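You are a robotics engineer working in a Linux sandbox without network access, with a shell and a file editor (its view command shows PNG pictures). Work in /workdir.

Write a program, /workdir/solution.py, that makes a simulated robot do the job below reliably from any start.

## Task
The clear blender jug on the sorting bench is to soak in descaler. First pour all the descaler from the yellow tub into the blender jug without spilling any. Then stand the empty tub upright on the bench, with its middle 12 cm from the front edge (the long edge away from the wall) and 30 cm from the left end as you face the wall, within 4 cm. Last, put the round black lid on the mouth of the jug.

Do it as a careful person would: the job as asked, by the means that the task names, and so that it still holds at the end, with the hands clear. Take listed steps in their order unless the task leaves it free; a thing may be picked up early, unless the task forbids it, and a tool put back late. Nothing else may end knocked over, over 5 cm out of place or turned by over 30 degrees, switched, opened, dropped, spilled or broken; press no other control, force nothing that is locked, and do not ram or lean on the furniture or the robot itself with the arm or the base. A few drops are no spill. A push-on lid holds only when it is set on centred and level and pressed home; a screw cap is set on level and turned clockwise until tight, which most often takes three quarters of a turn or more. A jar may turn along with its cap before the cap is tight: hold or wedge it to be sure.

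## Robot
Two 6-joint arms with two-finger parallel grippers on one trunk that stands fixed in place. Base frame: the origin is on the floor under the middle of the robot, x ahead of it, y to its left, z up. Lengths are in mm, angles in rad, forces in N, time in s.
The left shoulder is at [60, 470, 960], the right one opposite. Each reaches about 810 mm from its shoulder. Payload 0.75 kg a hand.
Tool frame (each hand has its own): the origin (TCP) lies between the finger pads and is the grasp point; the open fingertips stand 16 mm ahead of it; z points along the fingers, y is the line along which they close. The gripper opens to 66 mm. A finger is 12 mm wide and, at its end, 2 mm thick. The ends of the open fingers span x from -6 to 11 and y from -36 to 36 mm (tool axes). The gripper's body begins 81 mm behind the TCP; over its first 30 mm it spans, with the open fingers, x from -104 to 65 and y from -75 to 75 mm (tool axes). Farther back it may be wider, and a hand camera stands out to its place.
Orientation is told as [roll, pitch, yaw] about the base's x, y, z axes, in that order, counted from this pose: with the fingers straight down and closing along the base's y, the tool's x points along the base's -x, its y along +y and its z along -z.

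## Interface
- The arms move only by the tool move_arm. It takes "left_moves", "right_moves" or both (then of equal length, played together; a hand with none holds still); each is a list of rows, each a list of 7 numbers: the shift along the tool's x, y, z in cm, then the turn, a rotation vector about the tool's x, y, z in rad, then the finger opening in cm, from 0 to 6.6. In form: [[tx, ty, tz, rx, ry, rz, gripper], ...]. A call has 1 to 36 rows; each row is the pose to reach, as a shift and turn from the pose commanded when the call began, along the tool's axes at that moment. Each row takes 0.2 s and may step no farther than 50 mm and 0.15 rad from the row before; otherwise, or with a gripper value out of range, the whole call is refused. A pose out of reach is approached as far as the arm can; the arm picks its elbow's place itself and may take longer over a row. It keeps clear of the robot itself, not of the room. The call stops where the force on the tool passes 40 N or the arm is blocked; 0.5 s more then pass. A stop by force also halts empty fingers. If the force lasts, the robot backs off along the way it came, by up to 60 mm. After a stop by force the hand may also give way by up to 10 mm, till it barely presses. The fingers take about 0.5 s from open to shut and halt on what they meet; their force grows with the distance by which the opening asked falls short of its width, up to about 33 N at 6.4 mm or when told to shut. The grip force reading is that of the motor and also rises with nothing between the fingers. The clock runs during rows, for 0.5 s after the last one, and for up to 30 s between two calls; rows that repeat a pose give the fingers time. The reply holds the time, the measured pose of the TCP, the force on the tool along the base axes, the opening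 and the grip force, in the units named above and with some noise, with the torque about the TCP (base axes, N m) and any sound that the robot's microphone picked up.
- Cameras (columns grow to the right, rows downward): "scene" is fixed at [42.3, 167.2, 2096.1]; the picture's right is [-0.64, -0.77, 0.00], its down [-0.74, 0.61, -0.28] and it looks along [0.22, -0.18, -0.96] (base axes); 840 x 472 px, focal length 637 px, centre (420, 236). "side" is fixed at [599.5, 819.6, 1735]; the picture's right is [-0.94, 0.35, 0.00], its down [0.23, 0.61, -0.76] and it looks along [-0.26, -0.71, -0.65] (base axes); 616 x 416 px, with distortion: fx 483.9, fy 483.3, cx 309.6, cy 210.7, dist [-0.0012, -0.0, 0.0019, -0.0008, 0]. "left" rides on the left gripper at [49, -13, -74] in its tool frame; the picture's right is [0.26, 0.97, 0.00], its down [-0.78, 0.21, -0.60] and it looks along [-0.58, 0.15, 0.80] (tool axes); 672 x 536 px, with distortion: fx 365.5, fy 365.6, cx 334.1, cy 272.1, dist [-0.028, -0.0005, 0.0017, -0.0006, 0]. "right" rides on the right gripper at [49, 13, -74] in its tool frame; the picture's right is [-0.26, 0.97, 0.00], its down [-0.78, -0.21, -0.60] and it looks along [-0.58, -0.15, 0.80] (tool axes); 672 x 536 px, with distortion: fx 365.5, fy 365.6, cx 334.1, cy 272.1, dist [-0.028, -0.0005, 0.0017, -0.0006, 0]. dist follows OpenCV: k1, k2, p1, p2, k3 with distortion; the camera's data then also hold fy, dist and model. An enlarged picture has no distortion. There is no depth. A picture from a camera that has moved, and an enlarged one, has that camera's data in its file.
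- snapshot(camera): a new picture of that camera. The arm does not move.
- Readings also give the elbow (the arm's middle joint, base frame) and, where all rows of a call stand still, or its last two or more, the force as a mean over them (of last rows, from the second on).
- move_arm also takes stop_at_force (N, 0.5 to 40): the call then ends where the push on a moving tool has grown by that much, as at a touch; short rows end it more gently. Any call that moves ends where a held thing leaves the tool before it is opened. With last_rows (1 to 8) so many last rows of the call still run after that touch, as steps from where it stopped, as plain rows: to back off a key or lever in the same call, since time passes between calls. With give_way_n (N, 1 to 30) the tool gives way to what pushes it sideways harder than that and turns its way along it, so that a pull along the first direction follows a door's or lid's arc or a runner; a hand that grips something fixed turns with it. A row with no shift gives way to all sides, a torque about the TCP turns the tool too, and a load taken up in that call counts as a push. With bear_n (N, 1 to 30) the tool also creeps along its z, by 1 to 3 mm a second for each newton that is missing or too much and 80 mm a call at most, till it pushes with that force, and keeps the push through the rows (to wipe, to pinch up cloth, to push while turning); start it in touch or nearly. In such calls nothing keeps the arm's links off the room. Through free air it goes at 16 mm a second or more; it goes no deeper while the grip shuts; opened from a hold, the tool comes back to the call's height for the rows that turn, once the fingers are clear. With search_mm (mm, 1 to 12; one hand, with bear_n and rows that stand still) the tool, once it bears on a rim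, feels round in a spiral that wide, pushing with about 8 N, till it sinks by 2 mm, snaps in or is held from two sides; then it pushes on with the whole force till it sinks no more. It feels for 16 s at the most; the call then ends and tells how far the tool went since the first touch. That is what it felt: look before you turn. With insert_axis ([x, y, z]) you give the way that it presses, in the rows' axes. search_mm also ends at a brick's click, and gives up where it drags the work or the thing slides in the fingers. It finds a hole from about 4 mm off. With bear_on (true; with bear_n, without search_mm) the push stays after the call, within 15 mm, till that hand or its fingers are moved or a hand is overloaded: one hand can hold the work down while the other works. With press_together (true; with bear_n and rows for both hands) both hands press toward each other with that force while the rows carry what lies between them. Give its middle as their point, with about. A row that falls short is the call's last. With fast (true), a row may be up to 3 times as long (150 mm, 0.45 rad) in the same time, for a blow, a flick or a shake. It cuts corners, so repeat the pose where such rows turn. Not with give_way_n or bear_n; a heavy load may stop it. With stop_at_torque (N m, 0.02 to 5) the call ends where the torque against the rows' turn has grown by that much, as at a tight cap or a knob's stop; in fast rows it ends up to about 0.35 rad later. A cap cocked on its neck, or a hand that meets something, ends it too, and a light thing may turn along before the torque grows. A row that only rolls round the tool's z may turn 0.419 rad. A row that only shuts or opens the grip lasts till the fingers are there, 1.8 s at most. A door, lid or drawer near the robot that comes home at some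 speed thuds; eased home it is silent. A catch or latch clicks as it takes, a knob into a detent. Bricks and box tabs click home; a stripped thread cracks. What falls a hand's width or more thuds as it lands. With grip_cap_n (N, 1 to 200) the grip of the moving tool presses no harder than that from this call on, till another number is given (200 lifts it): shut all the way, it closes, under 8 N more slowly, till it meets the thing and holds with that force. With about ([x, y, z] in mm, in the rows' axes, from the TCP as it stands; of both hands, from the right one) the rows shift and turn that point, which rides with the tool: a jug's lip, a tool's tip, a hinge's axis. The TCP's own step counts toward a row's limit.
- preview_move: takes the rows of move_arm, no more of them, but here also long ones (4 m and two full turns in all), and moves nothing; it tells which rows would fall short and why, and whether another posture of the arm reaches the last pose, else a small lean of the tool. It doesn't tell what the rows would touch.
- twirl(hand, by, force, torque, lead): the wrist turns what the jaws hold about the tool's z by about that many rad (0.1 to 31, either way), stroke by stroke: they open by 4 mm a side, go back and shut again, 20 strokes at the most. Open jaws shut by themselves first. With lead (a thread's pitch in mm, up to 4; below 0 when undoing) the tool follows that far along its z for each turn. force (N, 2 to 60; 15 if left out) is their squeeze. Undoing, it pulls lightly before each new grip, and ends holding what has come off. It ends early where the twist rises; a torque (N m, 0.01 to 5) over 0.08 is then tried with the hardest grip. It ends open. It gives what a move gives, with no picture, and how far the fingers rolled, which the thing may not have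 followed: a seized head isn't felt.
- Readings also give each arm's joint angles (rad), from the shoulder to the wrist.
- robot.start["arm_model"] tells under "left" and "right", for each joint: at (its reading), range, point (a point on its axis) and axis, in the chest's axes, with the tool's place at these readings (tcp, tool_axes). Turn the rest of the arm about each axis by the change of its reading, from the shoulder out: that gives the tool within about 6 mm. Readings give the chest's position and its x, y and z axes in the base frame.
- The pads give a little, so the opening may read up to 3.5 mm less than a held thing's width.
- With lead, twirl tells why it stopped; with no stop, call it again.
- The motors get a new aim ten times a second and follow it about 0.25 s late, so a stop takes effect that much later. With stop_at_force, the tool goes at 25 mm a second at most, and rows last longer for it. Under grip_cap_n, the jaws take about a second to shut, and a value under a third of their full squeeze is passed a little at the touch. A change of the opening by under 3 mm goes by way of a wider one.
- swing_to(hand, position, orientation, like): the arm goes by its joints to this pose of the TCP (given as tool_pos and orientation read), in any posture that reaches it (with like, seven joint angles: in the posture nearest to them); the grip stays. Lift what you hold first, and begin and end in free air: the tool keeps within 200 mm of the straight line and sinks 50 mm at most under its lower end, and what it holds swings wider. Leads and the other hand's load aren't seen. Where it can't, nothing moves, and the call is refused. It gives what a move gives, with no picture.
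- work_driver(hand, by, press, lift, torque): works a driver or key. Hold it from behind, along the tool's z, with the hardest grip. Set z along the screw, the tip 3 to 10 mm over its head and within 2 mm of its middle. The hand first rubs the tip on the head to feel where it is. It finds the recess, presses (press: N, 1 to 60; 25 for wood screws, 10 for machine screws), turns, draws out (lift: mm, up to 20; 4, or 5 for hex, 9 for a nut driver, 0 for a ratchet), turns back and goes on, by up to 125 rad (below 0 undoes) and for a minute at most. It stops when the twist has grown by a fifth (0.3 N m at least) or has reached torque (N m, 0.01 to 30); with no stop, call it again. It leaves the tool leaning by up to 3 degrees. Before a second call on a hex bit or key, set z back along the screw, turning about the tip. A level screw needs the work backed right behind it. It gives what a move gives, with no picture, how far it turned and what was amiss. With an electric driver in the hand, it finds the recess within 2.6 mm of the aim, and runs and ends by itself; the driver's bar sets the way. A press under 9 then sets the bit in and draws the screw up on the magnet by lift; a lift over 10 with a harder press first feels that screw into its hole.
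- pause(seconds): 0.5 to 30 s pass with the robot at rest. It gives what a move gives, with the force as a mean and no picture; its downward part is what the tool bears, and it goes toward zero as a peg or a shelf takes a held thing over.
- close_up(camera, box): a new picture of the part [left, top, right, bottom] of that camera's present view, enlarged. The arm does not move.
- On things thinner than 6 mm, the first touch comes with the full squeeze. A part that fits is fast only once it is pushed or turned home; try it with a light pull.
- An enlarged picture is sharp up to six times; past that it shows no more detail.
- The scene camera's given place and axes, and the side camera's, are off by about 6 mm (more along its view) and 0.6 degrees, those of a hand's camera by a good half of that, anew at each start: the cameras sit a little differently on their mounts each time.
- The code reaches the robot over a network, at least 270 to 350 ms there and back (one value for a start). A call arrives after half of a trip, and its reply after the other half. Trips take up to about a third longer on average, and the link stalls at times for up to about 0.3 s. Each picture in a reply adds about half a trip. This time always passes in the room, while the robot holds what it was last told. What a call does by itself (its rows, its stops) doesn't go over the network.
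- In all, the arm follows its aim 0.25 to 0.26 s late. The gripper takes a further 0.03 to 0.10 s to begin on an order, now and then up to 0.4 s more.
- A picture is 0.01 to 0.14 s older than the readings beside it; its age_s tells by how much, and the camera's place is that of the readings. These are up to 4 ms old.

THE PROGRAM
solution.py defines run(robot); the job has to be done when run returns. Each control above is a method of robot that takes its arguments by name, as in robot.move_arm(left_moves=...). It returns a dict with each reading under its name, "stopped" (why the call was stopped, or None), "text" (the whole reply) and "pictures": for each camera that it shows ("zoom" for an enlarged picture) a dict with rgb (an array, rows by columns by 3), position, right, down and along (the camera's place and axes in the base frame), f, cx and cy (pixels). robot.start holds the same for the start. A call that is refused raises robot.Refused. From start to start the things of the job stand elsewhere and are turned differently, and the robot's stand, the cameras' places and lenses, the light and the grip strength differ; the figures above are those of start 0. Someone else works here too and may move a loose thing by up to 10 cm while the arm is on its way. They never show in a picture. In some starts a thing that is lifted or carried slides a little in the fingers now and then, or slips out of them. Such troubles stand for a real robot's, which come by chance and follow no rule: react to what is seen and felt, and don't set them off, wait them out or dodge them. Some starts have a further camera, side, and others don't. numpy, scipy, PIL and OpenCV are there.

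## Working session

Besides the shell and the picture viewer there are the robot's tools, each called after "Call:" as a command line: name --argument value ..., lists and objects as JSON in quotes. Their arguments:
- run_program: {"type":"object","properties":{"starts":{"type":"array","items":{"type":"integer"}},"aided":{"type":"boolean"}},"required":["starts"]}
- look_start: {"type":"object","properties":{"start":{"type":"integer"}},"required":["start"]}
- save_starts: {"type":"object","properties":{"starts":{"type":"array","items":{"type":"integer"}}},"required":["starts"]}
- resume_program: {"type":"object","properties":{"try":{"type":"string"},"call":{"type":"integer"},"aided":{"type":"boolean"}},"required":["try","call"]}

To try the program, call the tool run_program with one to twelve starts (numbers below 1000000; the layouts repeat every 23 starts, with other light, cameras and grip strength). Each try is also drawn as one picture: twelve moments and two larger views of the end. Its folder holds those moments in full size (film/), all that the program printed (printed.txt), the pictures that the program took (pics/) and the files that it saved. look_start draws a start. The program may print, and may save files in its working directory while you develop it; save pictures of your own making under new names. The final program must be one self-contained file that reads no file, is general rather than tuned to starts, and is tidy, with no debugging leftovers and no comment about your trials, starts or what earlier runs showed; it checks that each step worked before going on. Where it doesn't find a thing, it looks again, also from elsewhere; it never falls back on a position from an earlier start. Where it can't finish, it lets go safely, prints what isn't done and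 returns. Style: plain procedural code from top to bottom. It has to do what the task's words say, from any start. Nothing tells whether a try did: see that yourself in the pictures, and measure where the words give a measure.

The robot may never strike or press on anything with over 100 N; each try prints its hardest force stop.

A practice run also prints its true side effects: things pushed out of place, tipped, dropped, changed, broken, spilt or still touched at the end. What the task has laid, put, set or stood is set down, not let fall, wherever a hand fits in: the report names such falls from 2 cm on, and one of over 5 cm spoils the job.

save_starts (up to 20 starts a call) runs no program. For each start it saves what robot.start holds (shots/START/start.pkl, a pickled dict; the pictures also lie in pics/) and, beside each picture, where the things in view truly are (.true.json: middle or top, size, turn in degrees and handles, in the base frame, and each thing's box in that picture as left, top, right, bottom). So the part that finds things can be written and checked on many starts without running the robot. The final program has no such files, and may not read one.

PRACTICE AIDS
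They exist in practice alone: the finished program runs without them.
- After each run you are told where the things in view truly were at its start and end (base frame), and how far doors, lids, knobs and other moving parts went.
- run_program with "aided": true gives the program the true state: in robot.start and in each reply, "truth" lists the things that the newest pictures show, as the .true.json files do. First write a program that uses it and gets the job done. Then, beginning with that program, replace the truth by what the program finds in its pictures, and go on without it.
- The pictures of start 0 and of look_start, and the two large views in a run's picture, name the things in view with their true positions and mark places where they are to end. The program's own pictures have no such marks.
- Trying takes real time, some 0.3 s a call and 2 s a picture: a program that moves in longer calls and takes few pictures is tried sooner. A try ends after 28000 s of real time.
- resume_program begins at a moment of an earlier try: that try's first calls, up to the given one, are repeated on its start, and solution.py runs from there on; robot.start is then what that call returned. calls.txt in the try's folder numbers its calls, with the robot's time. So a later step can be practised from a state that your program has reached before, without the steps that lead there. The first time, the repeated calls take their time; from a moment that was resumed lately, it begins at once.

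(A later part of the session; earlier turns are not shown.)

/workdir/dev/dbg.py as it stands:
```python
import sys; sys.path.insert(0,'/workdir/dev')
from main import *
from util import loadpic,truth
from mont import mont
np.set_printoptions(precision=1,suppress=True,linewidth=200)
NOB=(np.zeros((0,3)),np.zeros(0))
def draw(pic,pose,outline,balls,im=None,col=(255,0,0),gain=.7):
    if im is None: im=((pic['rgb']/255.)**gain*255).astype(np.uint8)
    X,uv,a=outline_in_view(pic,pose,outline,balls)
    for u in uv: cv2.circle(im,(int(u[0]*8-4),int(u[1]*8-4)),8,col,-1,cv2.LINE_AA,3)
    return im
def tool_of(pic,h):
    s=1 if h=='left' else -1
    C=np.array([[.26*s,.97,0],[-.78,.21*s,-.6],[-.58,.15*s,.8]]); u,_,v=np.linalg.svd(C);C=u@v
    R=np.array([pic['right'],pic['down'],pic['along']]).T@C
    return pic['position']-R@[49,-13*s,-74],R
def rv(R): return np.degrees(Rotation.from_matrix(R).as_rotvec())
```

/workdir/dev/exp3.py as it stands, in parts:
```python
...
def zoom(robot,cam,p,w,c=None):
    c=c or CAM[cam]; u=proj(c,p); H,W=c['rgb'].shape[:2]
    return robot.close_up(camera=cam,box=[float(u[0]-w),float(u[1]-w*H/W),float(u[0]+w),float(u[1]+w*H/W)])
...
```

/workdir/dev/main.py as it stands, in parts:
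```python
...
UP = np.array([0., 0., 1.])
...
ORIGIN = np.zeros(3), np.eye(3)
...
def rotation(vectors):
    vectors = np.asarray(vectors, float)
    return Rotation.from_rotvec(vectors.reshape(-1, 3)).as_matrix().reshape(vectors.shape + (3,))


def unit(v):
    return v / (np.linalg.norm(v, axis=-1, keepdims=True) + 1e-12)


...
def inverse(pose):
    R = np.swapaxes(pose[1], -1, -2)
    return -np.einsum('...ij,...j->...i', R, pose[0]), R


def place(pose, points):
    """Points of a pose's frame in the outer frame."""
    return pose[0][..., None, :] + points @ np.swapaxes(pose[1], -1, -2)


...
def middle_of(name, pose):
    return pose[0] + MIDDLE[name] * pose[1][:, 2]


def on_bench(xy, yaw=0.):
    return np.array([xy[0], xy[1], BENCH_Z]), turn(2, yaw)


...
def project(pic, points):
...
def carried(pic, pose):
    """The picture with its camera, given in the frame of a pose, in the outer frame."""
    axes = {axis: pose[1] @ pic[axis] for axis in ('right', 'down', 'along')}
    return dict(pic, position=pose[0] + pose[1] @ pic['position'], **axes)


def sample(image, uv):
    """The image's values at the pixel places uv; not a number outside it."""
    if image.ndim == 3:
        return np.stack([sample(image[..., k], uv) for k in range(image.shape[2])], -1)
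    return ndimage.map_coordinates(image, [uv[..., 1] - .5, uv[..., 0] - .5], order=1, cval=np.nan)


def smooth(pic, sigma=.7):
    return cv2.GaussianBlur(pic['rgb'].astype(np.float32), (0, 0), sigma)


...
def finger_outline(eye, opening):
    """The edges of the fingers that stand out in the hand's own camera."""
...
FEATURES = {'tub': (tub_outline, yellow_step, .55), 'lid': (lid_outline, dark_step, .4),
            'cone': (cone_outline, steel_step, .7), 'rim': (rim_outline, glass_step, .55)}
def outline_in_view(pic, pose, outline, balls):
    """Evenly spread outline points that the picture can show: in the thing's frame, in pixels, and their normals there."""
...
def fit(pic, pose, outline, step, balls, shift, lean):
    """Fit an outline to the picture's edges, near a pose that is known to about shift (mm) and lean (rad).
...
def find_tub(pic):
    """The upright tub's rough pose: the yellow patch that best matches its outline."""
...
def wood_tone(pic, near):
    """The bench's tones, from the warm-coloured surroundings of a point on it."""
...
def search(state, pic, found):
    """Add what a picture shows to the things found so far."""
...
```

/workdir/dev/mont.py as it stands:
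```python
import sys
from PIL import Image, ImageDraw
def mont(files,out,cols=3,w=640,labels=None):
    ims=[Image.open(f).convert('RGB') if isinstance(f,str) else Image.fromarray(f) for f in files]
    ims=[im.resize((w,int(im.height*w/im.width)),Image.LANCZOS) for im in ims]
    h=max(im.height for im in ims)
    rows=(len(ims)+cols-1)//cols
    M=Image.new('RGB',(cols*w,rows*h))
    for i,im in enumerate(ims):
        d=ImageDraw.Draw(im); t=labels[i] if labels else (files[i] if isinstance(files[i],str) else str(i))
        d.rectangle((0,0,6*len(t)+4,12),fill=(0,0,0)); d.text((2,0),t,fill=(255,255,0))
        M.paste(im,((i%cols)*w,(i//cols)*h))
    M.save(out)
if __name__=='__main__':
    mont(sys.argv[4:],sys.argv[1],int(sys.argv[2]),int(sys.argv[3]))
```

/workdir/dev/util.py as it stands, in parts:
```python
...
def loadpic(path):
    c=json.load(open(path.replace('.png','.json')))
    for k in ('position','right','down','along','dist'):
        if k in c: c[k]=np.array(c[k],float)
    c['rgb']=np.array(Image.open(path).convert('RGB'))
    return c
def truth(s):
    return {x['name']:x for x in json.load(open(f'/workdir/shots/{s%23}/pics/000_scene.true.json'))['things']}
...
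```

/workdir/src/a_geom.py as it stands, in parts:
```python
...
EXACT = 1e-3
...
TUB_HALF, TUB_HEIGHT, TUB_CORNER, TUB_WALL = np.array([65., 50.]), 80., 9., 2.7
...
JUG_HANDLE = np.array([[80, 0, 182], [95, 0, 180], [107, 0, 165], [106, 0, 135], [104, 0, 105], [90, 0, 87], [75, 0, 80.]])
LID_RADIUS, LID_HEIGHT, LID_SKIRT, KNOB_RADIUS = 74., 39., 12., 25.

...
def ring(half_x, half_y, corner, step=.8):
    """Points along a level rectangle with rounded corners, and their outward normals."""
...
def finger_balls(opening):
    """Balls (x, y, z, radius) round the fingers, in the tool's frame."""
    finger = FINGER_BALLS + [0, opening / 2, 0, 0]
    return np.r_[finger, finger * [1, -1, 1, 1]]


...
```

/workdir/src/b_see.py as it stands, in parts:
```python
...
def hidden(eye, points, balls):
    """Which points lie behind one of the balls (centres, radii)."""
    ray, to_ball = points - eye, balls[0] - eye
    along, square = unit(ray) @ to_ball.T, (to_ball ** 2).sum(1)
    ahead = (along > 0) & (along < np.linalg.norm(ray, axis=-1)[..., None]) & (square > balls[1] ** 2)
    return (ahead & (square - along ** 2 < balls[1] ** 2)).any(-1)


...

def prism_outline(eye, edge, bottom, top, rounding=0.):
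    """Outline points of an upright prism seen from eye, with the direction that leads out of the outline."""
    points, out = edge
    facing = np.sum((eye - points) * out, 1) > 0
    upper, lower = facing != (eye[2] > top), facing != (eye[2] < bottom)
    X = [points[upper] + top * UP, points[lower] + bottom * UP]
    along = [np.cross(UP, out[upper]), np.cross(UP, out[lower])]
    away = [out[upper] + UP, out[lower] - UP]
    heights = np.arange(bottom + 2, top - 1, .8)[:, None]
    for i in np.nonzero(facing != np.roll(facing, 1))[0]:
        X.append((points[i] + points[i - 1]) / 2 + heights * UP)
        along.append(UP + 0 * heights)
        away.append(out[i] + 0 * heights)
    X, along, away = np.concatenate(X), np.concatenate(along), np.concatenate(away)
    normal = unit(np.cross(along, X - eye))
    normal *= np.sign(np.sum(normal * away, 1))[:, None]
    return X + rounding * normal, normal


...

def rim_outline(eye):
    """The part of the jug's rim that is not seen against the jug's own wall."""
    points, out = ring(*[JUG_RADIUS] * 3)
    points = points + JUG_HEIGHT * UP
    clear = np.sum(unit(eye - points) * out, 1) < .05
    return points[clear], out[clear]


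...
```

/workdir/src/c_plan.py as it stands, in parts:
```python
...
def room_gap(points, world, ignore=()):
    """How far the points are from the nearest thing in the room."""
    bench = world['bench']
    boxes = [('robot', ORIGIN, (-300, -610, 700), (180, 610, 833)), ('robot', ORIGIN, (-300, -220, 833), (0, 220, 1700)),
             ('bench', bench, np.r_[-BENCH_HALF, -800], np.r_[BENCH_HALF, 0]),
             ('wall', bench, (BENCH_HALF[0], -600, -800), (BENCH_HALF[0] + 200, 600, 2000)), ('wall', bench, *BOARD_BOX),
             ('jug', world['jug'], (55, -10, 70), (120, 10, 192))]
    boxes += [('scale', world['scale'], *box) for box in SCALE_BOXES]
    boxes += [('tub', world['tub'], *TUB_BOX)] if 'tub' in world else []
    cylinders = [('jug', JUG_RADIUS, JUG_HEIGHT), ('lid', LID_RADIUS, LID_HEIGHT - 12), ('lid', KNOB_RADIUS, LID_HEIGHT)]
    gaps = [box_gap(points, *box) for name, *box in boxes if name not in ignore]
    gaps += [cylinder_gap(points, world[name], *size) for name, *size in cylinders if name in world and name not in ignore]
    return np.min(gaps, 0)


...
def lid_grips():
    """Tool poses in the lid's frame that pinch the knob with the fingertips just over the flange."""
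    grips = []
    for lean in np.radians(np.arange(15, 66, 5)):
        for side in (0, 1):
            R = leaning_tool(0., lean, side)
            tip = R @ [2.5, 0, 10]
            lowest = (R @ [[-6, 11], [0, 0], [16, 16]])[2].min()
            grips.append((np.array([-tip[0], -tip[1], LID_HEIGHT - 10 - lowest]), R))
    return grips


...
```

View /workdir/out/m1.png

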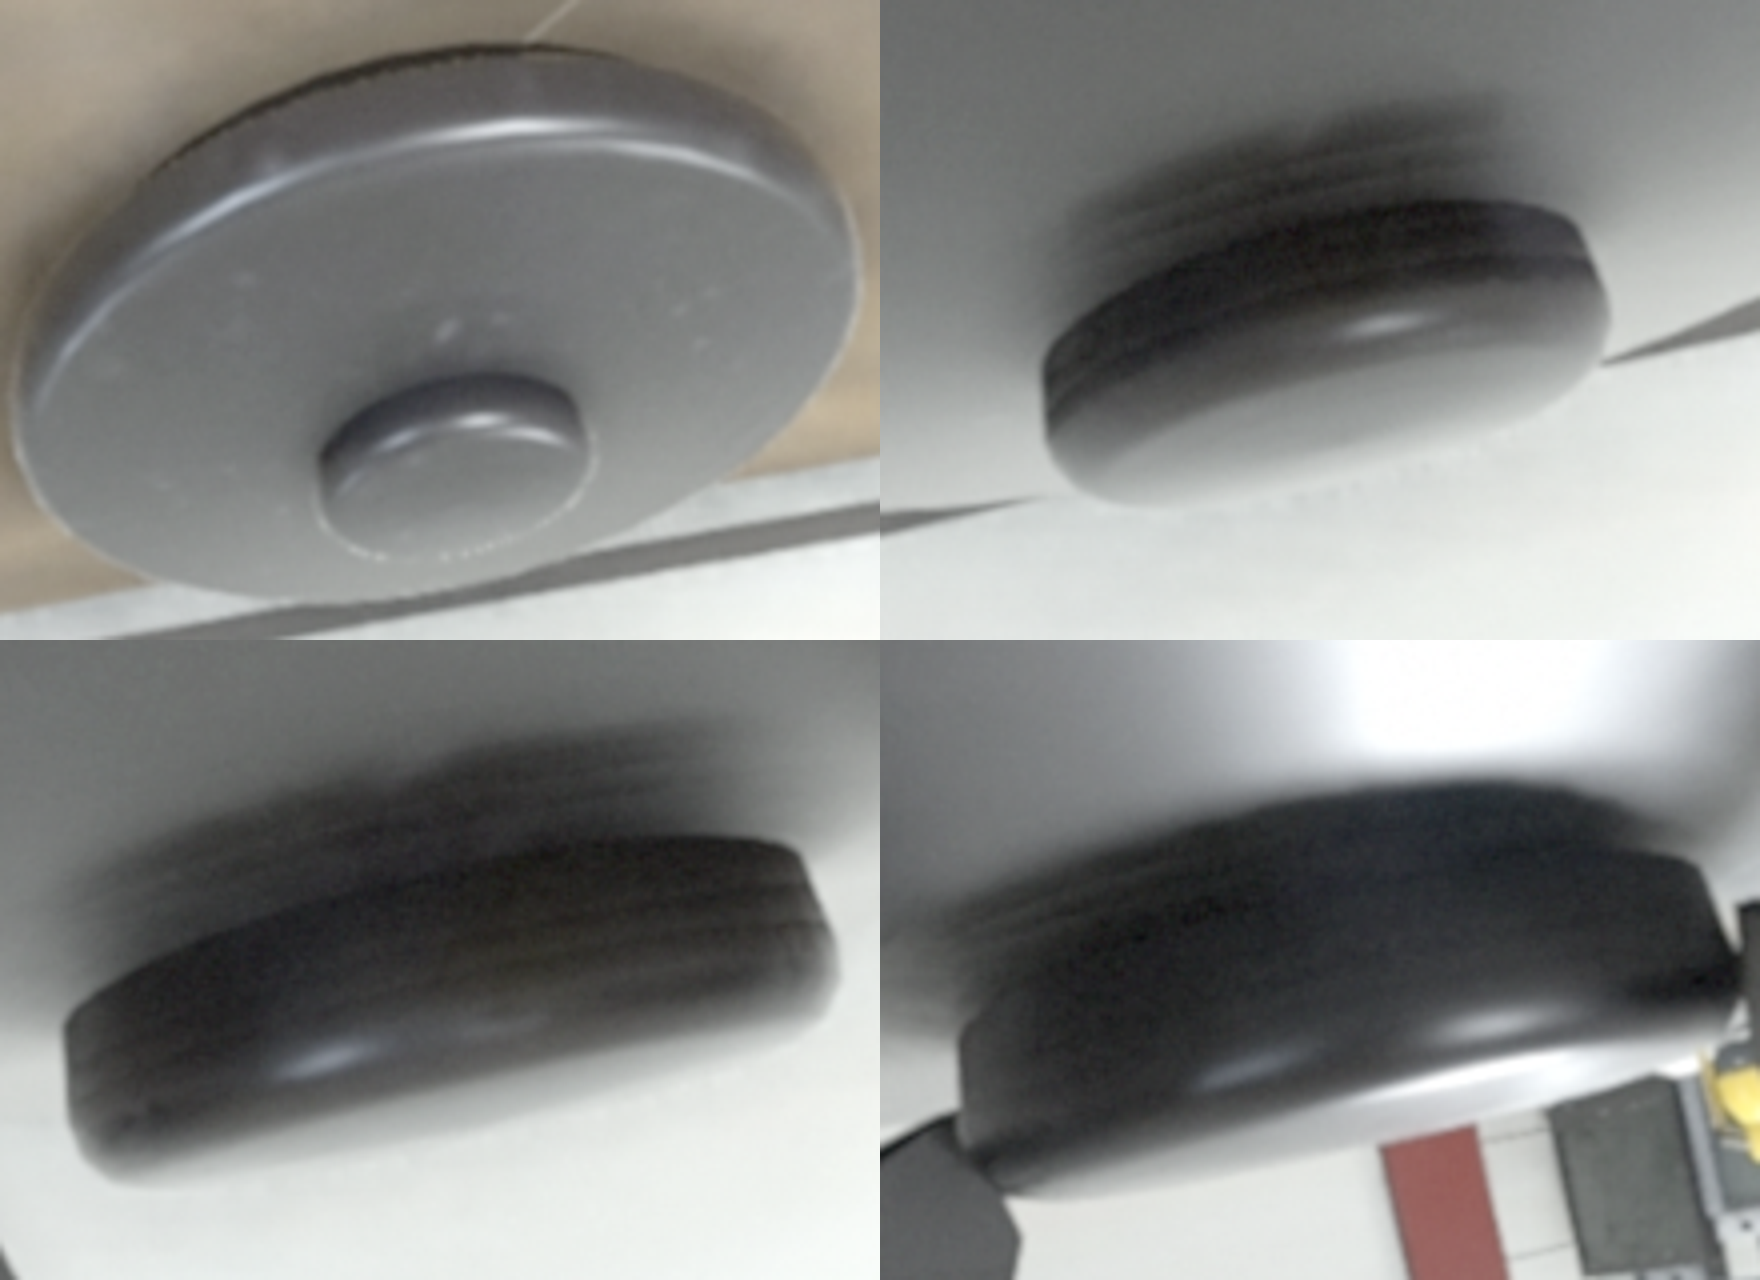

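```bash
cd /workdir/dev && cat > t16.py <<'E'
from dbg import *
from scipy.optimize import least_squares
np.set_printoptions(precision=2)
D='../runs/016_start6/pics/'
import json
def cam(n):
    p0=loadpic(D+'000_right.png'); t0=tool_of(p0,'right'); c=carried(p0,inverse(t0))
    f,q=fit(c,ORIGIN,lambda e:finger_outline(e,66),dark_step,NOB,4,.006); c=carried(c,inverse(f))
    p=loadpic(D+f'{n}_right.png'); return dict(carried(c,tool_of(p,'right')),rgb=p['rgb'])
A={215:((230,35),(0,0),dict(ftop=[(15,400),(25,465),(75,535),(150,582),(300,602),(580,555),(750,465),(830,365),(862,265),(850,200)],flow=[(130,190),(300,103),(500,57),(620,58),(760,108),(60,280)],skirt=[(300,88),(480,44),(560,45),(200,140)],kbase=[(320,462),(370,410),(480,372),(570,392)],ktop=[(322,505),(360,550),(450,558),(540,528),(595,465)])),
221:((210,30),(880,0),dict(kbase=[(1043,360),(1575,222),(1100,305),(1200,255),(1300,222),(1440,200),(1530,205)],ktop=[(1075,480),(1150,507),(1480,425),(1585,365),(1610,320)],ftop=[(900,510),(1030,496),(1610,360),(1760,290)])),
225:((205,75),(0,640),dict(kbase=[(65,1022),(150,965),(300,905),(680,835),(795,848)],ktop=[(85,1160),(140,1188),(500,1118),(790,1030),(838,975)]))}
C={n:cam(n) for n in A}
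a=np.linspace(0,2*np.pi,1440); u=np.c_[np.cos(a),np.sin(a),0*a]
def curve(eye,r,z,rd):
    X=(r-rd)*u+(z-rd)*UP; n=unit(np.cross(np.cross(UP,u),X-eye)); n*=np.sign((n*(u+UP)).sum(1))[:,None]
    return X+rd*n
def res(v):
    zt,rf,rb,rk,R,rs=v[:6]; out=[]
    for k,n in enumerate(A):
        off,o2,pts=A[n]; c=C[n]; d=v[6:12]+v[12+6*k:18+6*k]
        pose=(np.array([681,-94,860.])+d[:3],rotation(d[3:])); eye=place(inverse(pose),c['position'][None])[0]
        cur=dict(ftop=(74,zt,rf),flow=(74,12,0),skirt=(rs,0,0),kbase=(rb,zt,0),ktop=(R,39,rk))
        for name,P in pts.items():
            P=(np.array(P)-o2)/4+off; uv=project(c,place(pose,curve(eye,*cur[name])))
            dist=np.linalg.norm(P[:,None]-uv,axis=-1); i=dist.argmin(1)%1438; t=unit(uv[i+1]-uv[i]); out.append(((P-uv[i])*t[:,::-1]*[1,-1]).sum(1)/.6)
        out.append(v[12+6*k:18+6*k]/[1,1,1,.004,.004,.004])
    out.append(v[6:12]/[4,4,4,.015,.015,.015])
    return np.concatenate(out)
r=least_squares(res,np.r_[25,4,23.5,4,25,64,np.zeros(24)],x_scale=np.r_[np.ones(6),np.tile([1,1,1,.01,.01,.01],4)],loss='soft_l1')
print(r.x[:6],np.sqrt(np.diag(np.linalg.inv(r.jac.T@r.jac)))[:6]); print(r.x[6:].reshape(4,6)*[1,1,1,57,57,57]); print(r.fun)
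print(truth(6)['blender lid'])
E
python3 t16.py
```

```text
[28.55 10.98 23.8   4.41 25.11 62.16] [0.23 0.96 0.22 0.73 0.13 0.34]
[[ 1.54 -4.   -2.44 -0.88  1.83  0.03]
 [-0.84 -0.37 -1.01 -0.04 -0.15  0.  ]
 [ 1.09  0.02  0.14  0.09  0.21 -0.  ]
 [-0.    0.16  0.49 -0.1   0.03  0.  ]]
[-0.18 -0.58 -0.29 -1.54  0.68 -0.68 -1.37  1.76 -0.3  -1.12 -1.44  0.05 -0.1   0.32  4.57  4.67  0.49 -0.55 -0.36  0.45 -0.59 -0.63 -2.48 -0.67  1.26  0.64 -0.55 -0.13  1.29 -0.84 -0.37 -1.01 -0.16
 -0.68  0.01 -0.17 -0.12  0.88 -0.15 -0.85  0.16  1.6   0.47 -3.4   0.34  0.66 -0.42  0.56  0.88 -2.58  0.97  1.09  0.02  0.14  0.38  0.92 -0.01  0.32  0.47 -1.69  0.83  0.02 -0.3  -0.37  0.26  1.25
 -0.52 -0.    0.16  0.49 -0.43  0.13  0.01  0.39 -1.   -0.61 -1.03  2.14  0.03]
{'name': 'blender lid', 'centre': [681.0, -94.0, 879.0], 'size': [148.0, 144.0, 39.0], 'yaw': -27.0, 'tilt': 0, 'foot_top_z': [860.0, 899.0], 'handles': [[681.0, -94.0, 893.0]], 'box': [335, 62, 406, 131]}
```

```bash
cd /workdir/dev && python3 - <<'E'
s=open('t16.py').read()
s=s.replace("zt,rf,rb,rk,R,rs=v[:6]; out=[]","zt,rf,rb,rk,R,rs=v[:6]; zb,zl,rl,RF=v[30:]; out=[(v[30:]-[27,12,74,74])/[1.5,2,1.5,.7]]")
s=s.replace("ftop=(74,zt,rf),flow=(74,12,0),skirt=(rs,0,0),kbase=(rb,zt,0)","ftop=(RF,zt,rf),flow=(rl,zl,0),skirt=(rs,0,0),kbase=(rb,zb,0)")
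s=s.replace("np.zeros(24)]","np.zeros(24),27,12,74,74]").replace("[1,1,1,.01,.01,.01],4)]","[1,1,1,.01,.01,.01],4),1,1,1,1]").replace("r.x[6:].reshape","r.x[30:],r.x[6:30].reshape")
open('t16.py','w').write(s)
E
python3 t16.py; cd ..; python3 - <<'E'
from PIL import Image
import numpy as np,glob
def crop(f,box,s):
    im=np.array(Image.open(f).convert('RGB')).astype(float); im=((im/255)**.6*255).astype(np.uint8)
    return Image.fromarray(im).crop(box).resize((int((box[2]-box[0])*s),int((box[3]-box[1])*s)),Image.BICUBIC)
W=Image.new('RGB',(1344,1072))
for k,f in enumerate(['012_start0/pics/100_left.png','012_start0/pics/104_left.png','012_start0/pics/113_left.png','012_start0/pics/121_left.png']):
    W.paste(crop('/workdir/runs/'+f,(0,0,672,536),1),(k%2*672,k//2*536))
W.save('/workdir/out/m1.png')
E
```

```text
[26.8   7.88 23.89  3.11 24.72 59.98] [0.81 1.57 0.31 1.05 0.37 0.98]
[29.82 12.21 71.23 74.14] [[ 1.59 -4.01 -2.82 -0.8   0.2   0.01]
 [-0.59 -0.36 -1.28 -0.07 -0.13  0.  ]
 [ 1.01 -0.01  0.25  0.1   0.12 -0.  ]
 [-0.11  0.17  0.44 -0.07  0.02  0.  ]]
[ 1.88  0.11 -1.85  0.2   0.22 -0.08 -0.09 -1.44  1.19 -0.16 -1.57  1.53  0.17 -0.41 -2.92  0.5   0.25 -0.52  0.32  0.76  1.03 -0.09 -0.68 -0.02 -0.57  0.   -1.53 -0.27  0.27  0.16 -0.71 -0.44  0.79
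 -0.59 -0.36 -1.28 -0.29 -0.59  0.   -0.32 -0.07  0.42  0.06 -0.45  0.19  0.99  0.79 -2.97  1.14  0.8  -0.56  0.04  1.21 -2.21  0.27  1.01 -0.01  0.25  0.42  0.53 -0.    0.18  0.21 -1.2   0.39  0.15
  0.11 -1.56  1.16  0.1  -0.28 -0.11  0.17  0.44 -0.3   0.1   0.    0.4  -1.   -0.71 -0.93  0.23  0.01]
{'name': 'blender lid', 'centre': [681.0, -94.0, 879.0], 'size': [148.0, 144.0, 39.0], 'yaw': -27.0, 'tilt': 0, 'foot_top_z': [860.0, 899.0], 'handles': [[681.0, -94.0, 893.0]], 'box': [335, 62, 406, 131]}
```

View /workdir/out/m1.png

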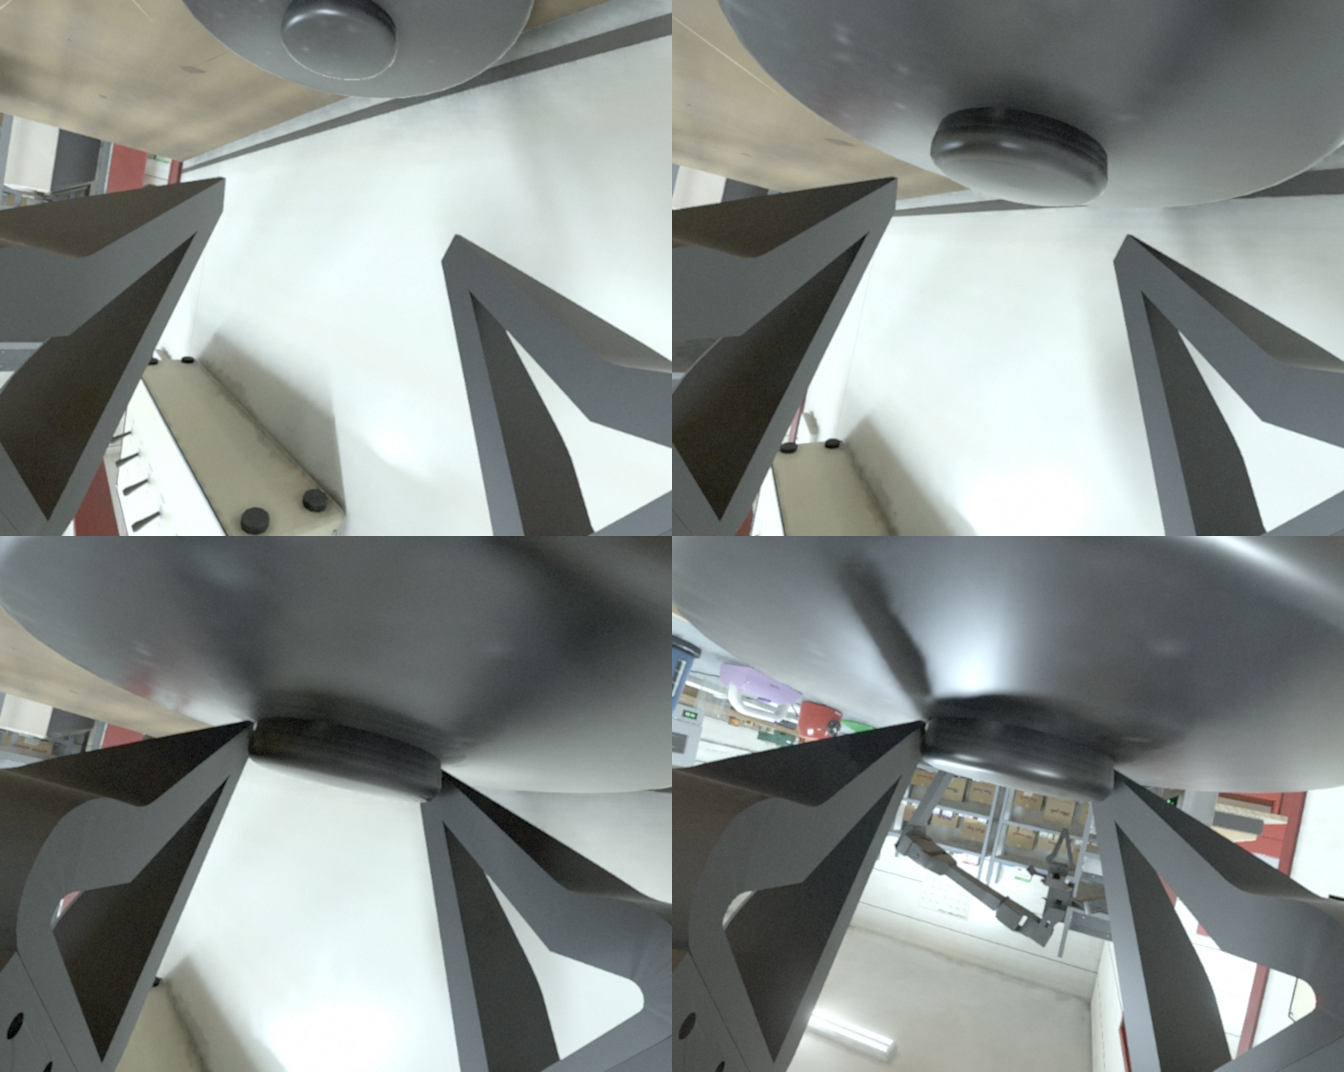

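```bash
cd /workdir && python3 - <<'E'
def sub(path,old,new):
    s=open(path).read(); assert s.count(old)==1,(path,old,s.count(old)); open(path,'w').write(s.replace(old,new))
def between(path,a,b,new):
    s=open(path).read(); i=s.index(a); j=s.index(b,i) if b else len(s); open(path,'w').write(s[:i]+new+s[j:])
between('src/b_see.py',"def prism_outline(","def rim_outline(",'''def prism_outline(eye, edge, bottom, top, rounding=0., taper=0.):
    """Outline points of an upright prism seen from eye, with the direction that leads out of the outline.

    Its top edge is rounded by rounding, and its bottom edge is drawn in by taper.
    """
    points, out = edge
    facing = np.sum((eye - points) * out, 1) > 0
    upper, lower = facing != (eye[2] > top - rounding), facing != (eye[2] < bottom)
    tops, bottoms = points - rounding * out + (top - rounding) * UP, points - taper * out + bottom * UP
    X, along = [tops[upper], bottoms[lower]], [np.cross(UP, out[upper]), np.cross(UP, out[lower])]
    away = [out[upper] + UP, out[lower] - UP]
    heights = np.arange(bottom + .5, top - rounding, .5)[:, None]
    for i in np.nonzero(facing != np.roll(facing, 1))[0]:
        inward = taper * (top - rounding - heights) / (top - rounding - bottom)
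        X.append((points[i] + points[i - 1]) / 2 - inward * out[i] + heights * UP)
        along.append(UP + 0 * heights)
        away.append(out[i] + 0 * heights)
    X, along, away = np.concatenate(X), np.concatenate(along), np.concatenate(away)
    normal = unit(np.cross(along, X - eye))
    normal *= np.sign(np.sum(normal * away, 1))[:, None]
    X[:upper.sum()] += rounding * normal[:upper.sum()]
    return X, normal


def tub_outline(eye):
    return prism_outline(eye, ring(*TUB_HALF, TUB_CORNER), 0, TUB_HEIGHT)


def lid_outline(eye):
    """The edges of the lid's flange, skirt and knob, less the knob's foot, which merges with its mirror image."""
    def steepness(X):
        return np.arctan2(eye[2] - X[:, 2], np.sum((eye - X) * unit(X * (1 - UP)), 1))

    flange = prism_outline(eye, ring(*[LID_RADIUS] * 3), LID_SKIRT, LID_FLANGE, 8, 2.5)
    skirt = prism_outline(eye, ring(*[LID_RADIUS - 14] * 3), 0, LID_SKIRT)
    knob = prism_outline(eye, ring(*[KNOB_RADIUS] * 3, .4), LID_FLANGE + 2.5, LID_HEIGHT, 3.5, 1)
    behind_knob = hidden(eye, flange[0], (LID_FLANGE * UP[None], np.array([KNOB_RADIUS + 2])))
    shown = np.r_[~behind_knob & ((flange[0][:, 2] > LID_SKIRT) | (steepness(flange[0]) > .75)),
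                  (skirt[0][:, 2] == 0) & (steepness(skirt[0]) < .75),
                  (knob[0][:, 2] > LID_FLANGE + 2.5) | (unit(knob[0] * (1 - UP)) @ unit(eye) < .55)]
    return np.r_[flange[0], skirt[0], knob[0]][shown], np.r_[flange[1], skirt[1], knob[1]][shown]


''')
sub('src/a_geom.py',"LID_RADIUS, LID_HEIGHT, LID_SKIRT, KNOB_RADIUS = 74., 39., 12., 25.","LID_RADIUS, LID_HEIGHT, LID_SKIRT, LID_FLANGE, KNOB_RADIUS = 74., 39., 12., 27., 25.")
sub('src/c_plan.py',"LID_RADIUS, LID_HEIGHT - 12)","LID_RADIUS, LID_FLANGE)")
sub('src/c_plan.py',"LID_HEIGHT - 10 - lowest","LID_FLANGE + 2 - lowest")
E
python3 dev/build.py; cd dev; cat > t17.py <<'E'
from dbg import *
from PIL import Image
def camera(D,h):
    p0=loadpic(D+f'000_{h}.png'); c=carried(p0,inverse(tool_of(p0,h)))
    f,q=fit(c,ORIGIN,lambda e:finger_outline(e,66),dark_step,NOB,4,.006); return carried(c,inverse(f))
rng=np.random.default_rng(1); ims=[]
for run,h,items in (('016_start6','right',[(215,[681,-94,860],66),(221,[681,-94,860],66),(223,[681,-94,860],66),(225,[681,-94,860],66),(228,[685,-93,860],50),(231,[685,-94,885],50),(237,[257,124,1109],50),(241,[375,62,1088],50)]),
                    ('012_start0','left',[(100,[643,78,860],66),(104,[643,78,860],66),(108,[643,78,860],66),(113,[643,78,863],50)])):
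    D=f'../runs/{run}/pics/'; c=camera(D,h)
    for n,true,w in items:
        p=loadpic(D+f'{n}_{h}.png'); tool=tool_of(p,h); pic=dict(carried(c,tool),rgb=p['rgb']); fb=finger_balls(w); balls=(place(tool,fb[:,:3]),fb[:,3]+3)
        R=[]; base=np.array(true,float)+([1.5,-4,-2.5] if h=='right' else [0,0,0])
        for k in range(6):
            pose,q=fit(pic,(base+rng.normal(0,3,3),rotation(rng.normal(0,.012,3)*[1,1,0])),lid_outline,dark_step,balls,(16,16,10) if n==215 else 5,(.05,.05,EXACT) if n==215 else (.02,.02,EXACT))
            R.append(np.r_[q,place(pose,33*UP[None])[0]-33*UP-true,rv(pose[1])[:2]])
        R=np.array(R); print(n,'q %.2f %.2f'%(R[:,0].min(),R[:,0].max()),'off',np.median(R[:,1:],0),'sd',R[:,1:].std(0))
        Image.fromarray(draw(pic,pose,lid_outline,balls)[:300]).save(f'../out/l{len(ims):02d}.png'); ims.append(f'../out/l{len(ims):02d}.png')
E
python3 t17.py; cd ..; python3 dev/mont.py out/m1.png 3 600 out/l0[0-9].png out/l1[01].png
```

```text
215 q 0.70 0.84 off [ 2.6 -4.1 -5.4 -0.6 -0.3] sd [0.5 0.1 0.1 0.1 1.3]
221 q 0.61 0.65 off [ 1.  -3.8 -1.5 -0.4  0.7] sd [0.1 0.1 0.1 0.1 0.5]
223 q 0.56 0.65 off [ 1.2 -3.8 -2.  -0.3  0.1] sd [0.6 0.3 0.1 0.2 0.6]
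225 q 0.49 0.76 off [ 1.6 -3.2 -2.4 -0.4  1. ] sd [1.  0.2 0.7 0.6 0.5]
228 q 0.61 0.73 off [ 1.2 -2.9 -2.2 -0.3  0.8] sd [0.8 0.2 0.  0.  0.4]
231 q 0.27 0.38 off [ 3.1 -2.8 -5.5  0.6  0.1] sd [2.1 0.6 0.3 1.2 0.7]
237 q 0.65 0.71 off [ 4.  -3.7 -2.7  1.  -0.3] sd [0.7 0.5 0.6 0.5 0.6]
241 q 0.75 0.87 off [-0.9 -4.  -3.2 -0.6  0.9] sd [0.8 0.4 0.  0.3 0.6]
100 q 0.81 0.87 off [-4.5 -0.2 -0.9 -0.7  1. ] sd [1.  0.7 0.3 0.1 0.3]
104 q 0.58 0.71 off [-0.8 -0.1 -1.1 -0.   1.6] sd [0.3 0.2 0.3 0.3 0.2]
108 q 0.69 0.81 off [-1.2  0.1 -2.7 -0.5  2.1] sd [1.1 0.7 0.2 0.5 0.4]
113 q 0.50 0.79 off [-7.1 -2.5 -3.6 -0.2  1.9] sd [0.8 7.  0.3 0.5 0.6]
```

View /workdir/out/m1.png

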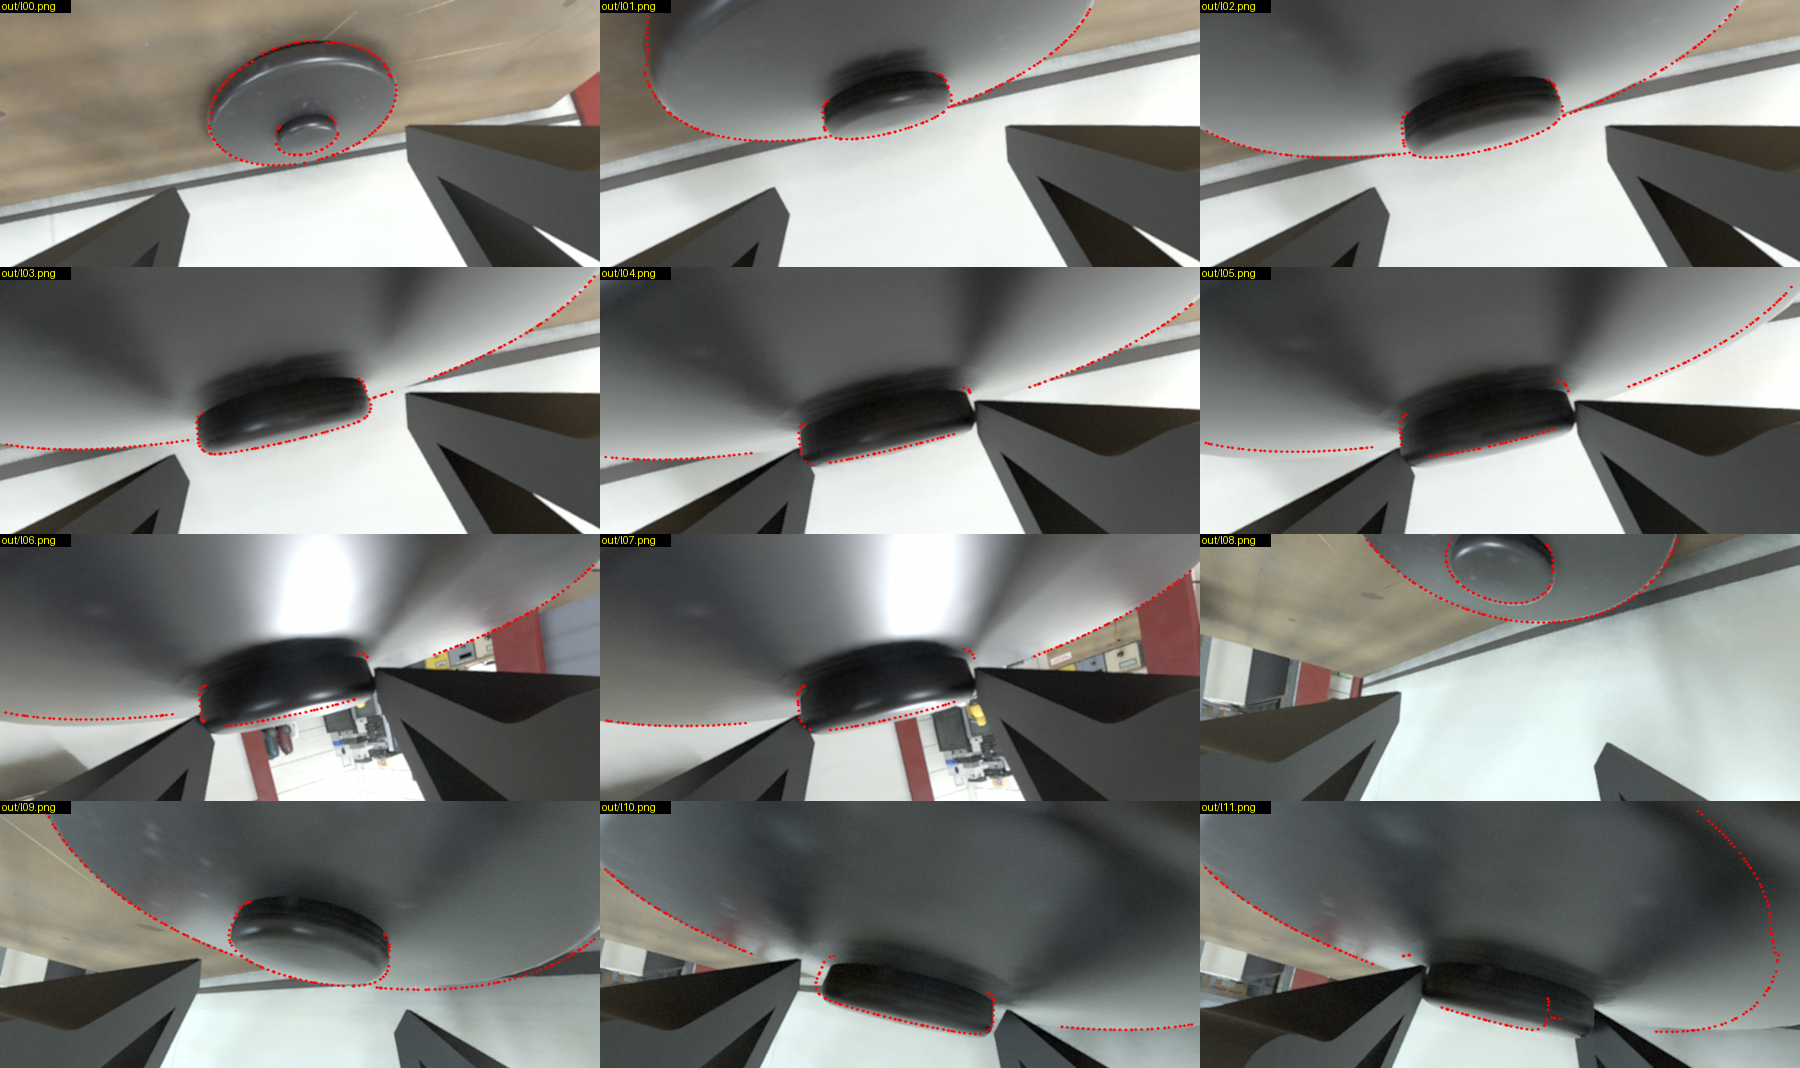

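```bash
cd /workdir/dev && ls ../runs/016_start6/pics | grep zoom.png | tr '\n' ' '; cat > t18.py <<'E'
from dbg import *
from PIL import Image
import glob
for f in sorted(glob.glob('../runs/016_start6/pics/*zoom.png'))[14:21]:
    pic=loadpic(f); jug=on_bench((365,63))
    r,q=fit(pic,jug,rim_outline,glass_step,NOB,(3,3,EXACT),EXACT); print(f[-12:],r[0],round(q,2))
    Image.fromarray(draw(pic,jug,rim_outline,NOB)).save('../out/j'+f[-12:-9]+'.png')
E
rm -f ../out/j*.png; python3 t18.py; cd ..; python3 dev/mont.py out/m1.png 3 600 $(ls out/j*.png | head -6)
```

```text
002_zoom.png 003_zoom.png 005_zoom.png 030_zoom.png 061_zoom.png 062_zoom.png 063_zoom.png 067_zoom.png 087_zoom.png 116_zoom.png 117_zoom.png 118_zoom.png 123_zoom.png 141_zoom.png 150_zoom.png 151_zoom.png 157_zoom.png 168_zoom.png 208_zoom.png 210_zoom.png 211_zoom.png 214_zoom.png 232_zoom.png 238_zoom.png 242_zoom.png 244_zoom.png 247_zoom.png 269_zoom.png 271_zoom.png 150_zoom.png [364.5  63.4 860. ] 1.0
151_zoom.png [365.1  63.3 860. ] 0.96
157_zoom.png [365.1  63.  860. ] 0.65
168_zoom.png [366.1  58.6 860. ] 0.21
208_zoom.png [367.5  63.5 860. ] 0.95
210_zoom.png [367.6  64.3 860. ] 0.96
211_zoom.png [365.  63. 860.] 0.0
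```

View /workdir/out/m1.png

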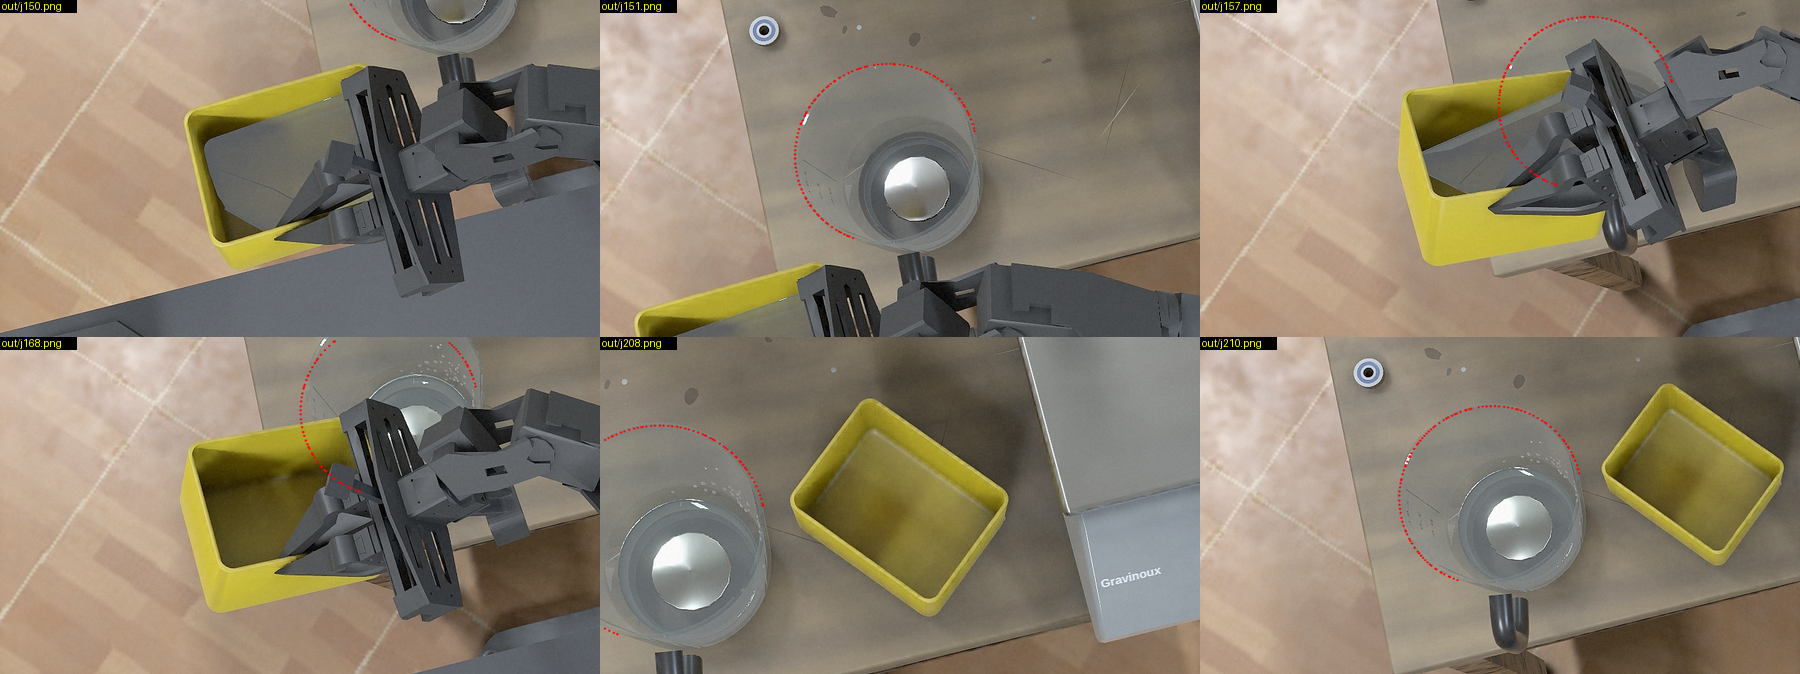

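```bash
cd /workdir/dev && cat > t19.py <<'E'
from dbg import *
import glob,re
for D in sorted(glob.glob('../runs/011_start*'))+['../runs/012_start0','../runs/016_start6']:
    s=int(re.search(r'start(\d+)',D)[1]); T=truth(s); sc=loadpic(D+'/pics/000_scene.png'); zs=[loadpic(f) for f in sorted(glob.glob(D+'/pics/*zoom.png'))[:4]]
    tub=find_tub(sc); wood=wood_tone(sc,tub[0]); out=[]
    off=tub[0]-np.r_[T['flat cell tub']['centre'][:2],860]
    for name,pose in (('tub',tub),('lid',on_bench(T['blender lid']['centre'][:2]+off[:2]))):
        z=min(zs,key=lambda z:np.linalg.norm(project(z,middle_of(name,pose))-[420,236]))
        o,st,_=FEATURES[name]; lean=(EXACT,EXACT,.06 if name=='tub' else EXACT)
        p,q=fit(z,pose,o,st,NOB,(10,10,EXACT),lean)
        R=p[1]; e=unit(z['position']-p[0]); best=[]
        for dz in (-30,-20,-10,0,10,20,30):
            p2,q2=fit(z,(p[0]+e*dz/e[2],R),o,st,NOB,(1.5,1.5,EXACT),(EXACT,EXACT,.01 if name=='tub' else EXACT))
            X,uv,ac=outline_in_view(z,p2,o,NOB); k=np.linalg.norm(X[:,:2],axis=1)>40; uv,ac=uv[k],ac[k]
            offs=np.arange(-6,6.1,.25); c=sample(smooth(z),uv[:,None]+offs[:,None]*ac[:,None])
            stg=np.nan_to_num(st(c[:,:-16],c[:,16:])); sl=np.nan_to_num(np.linalg.norm(c[:,4:-12]-c[:,12:-4],axis=-1)); ed=(np.maximum(stg,0)*sl).argmax(1)
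            best.append(np.mean(np.clip(offs[8+ed],-3,3)))
        b=np.polyfit(best,(-30,-20,-10,0,10,20,30),1); out.append(f'{name} q {q:.2f} dz {b[1]:6.1f}')
    print(s,*out,flush=True)
E
python3 t19.py
```

```text
1 tub q 1.00 dz    1.9 lid q 0.77 dz  -34.0
 ** On entry to DLASCL parameter number  4 had an illegal value
 ** On entry to DLASCL parameter number  4 had an illegal value
 ** On entry to DLASCL parameter number  4 had an illegal value
 ** On entry to DLASCL parameter number  4 had an illegal value
 ** On entry to DLASCL parameter number  5 had an illegal value
 ** On entry to DLASCL parameter number  4 had an illegal value
numpy/_core/fromnumeric.py:3860: RuntimeWarning: Mean of empty slice.
  return _methods._mean(a, axis=axis, dtype=dtype,
numpy/_core/_methods.py:144: RuntimeWarning: invalid value encountered in scalar divide
  ret = ret.dtype.type(ret / rcount)
Traceback (most recent call last):
  File "/workdir/dev/t19.py", line 18, in <module>
    b=np.polyfit(best,(-30,-20,-10,0,10,20,30),1); out.append(f'{name} q {q:.2f} dz {b[1]:6.1f}')
numpy.linalg.LinAlgError: SVD did not converge in Linear Least Squares
```

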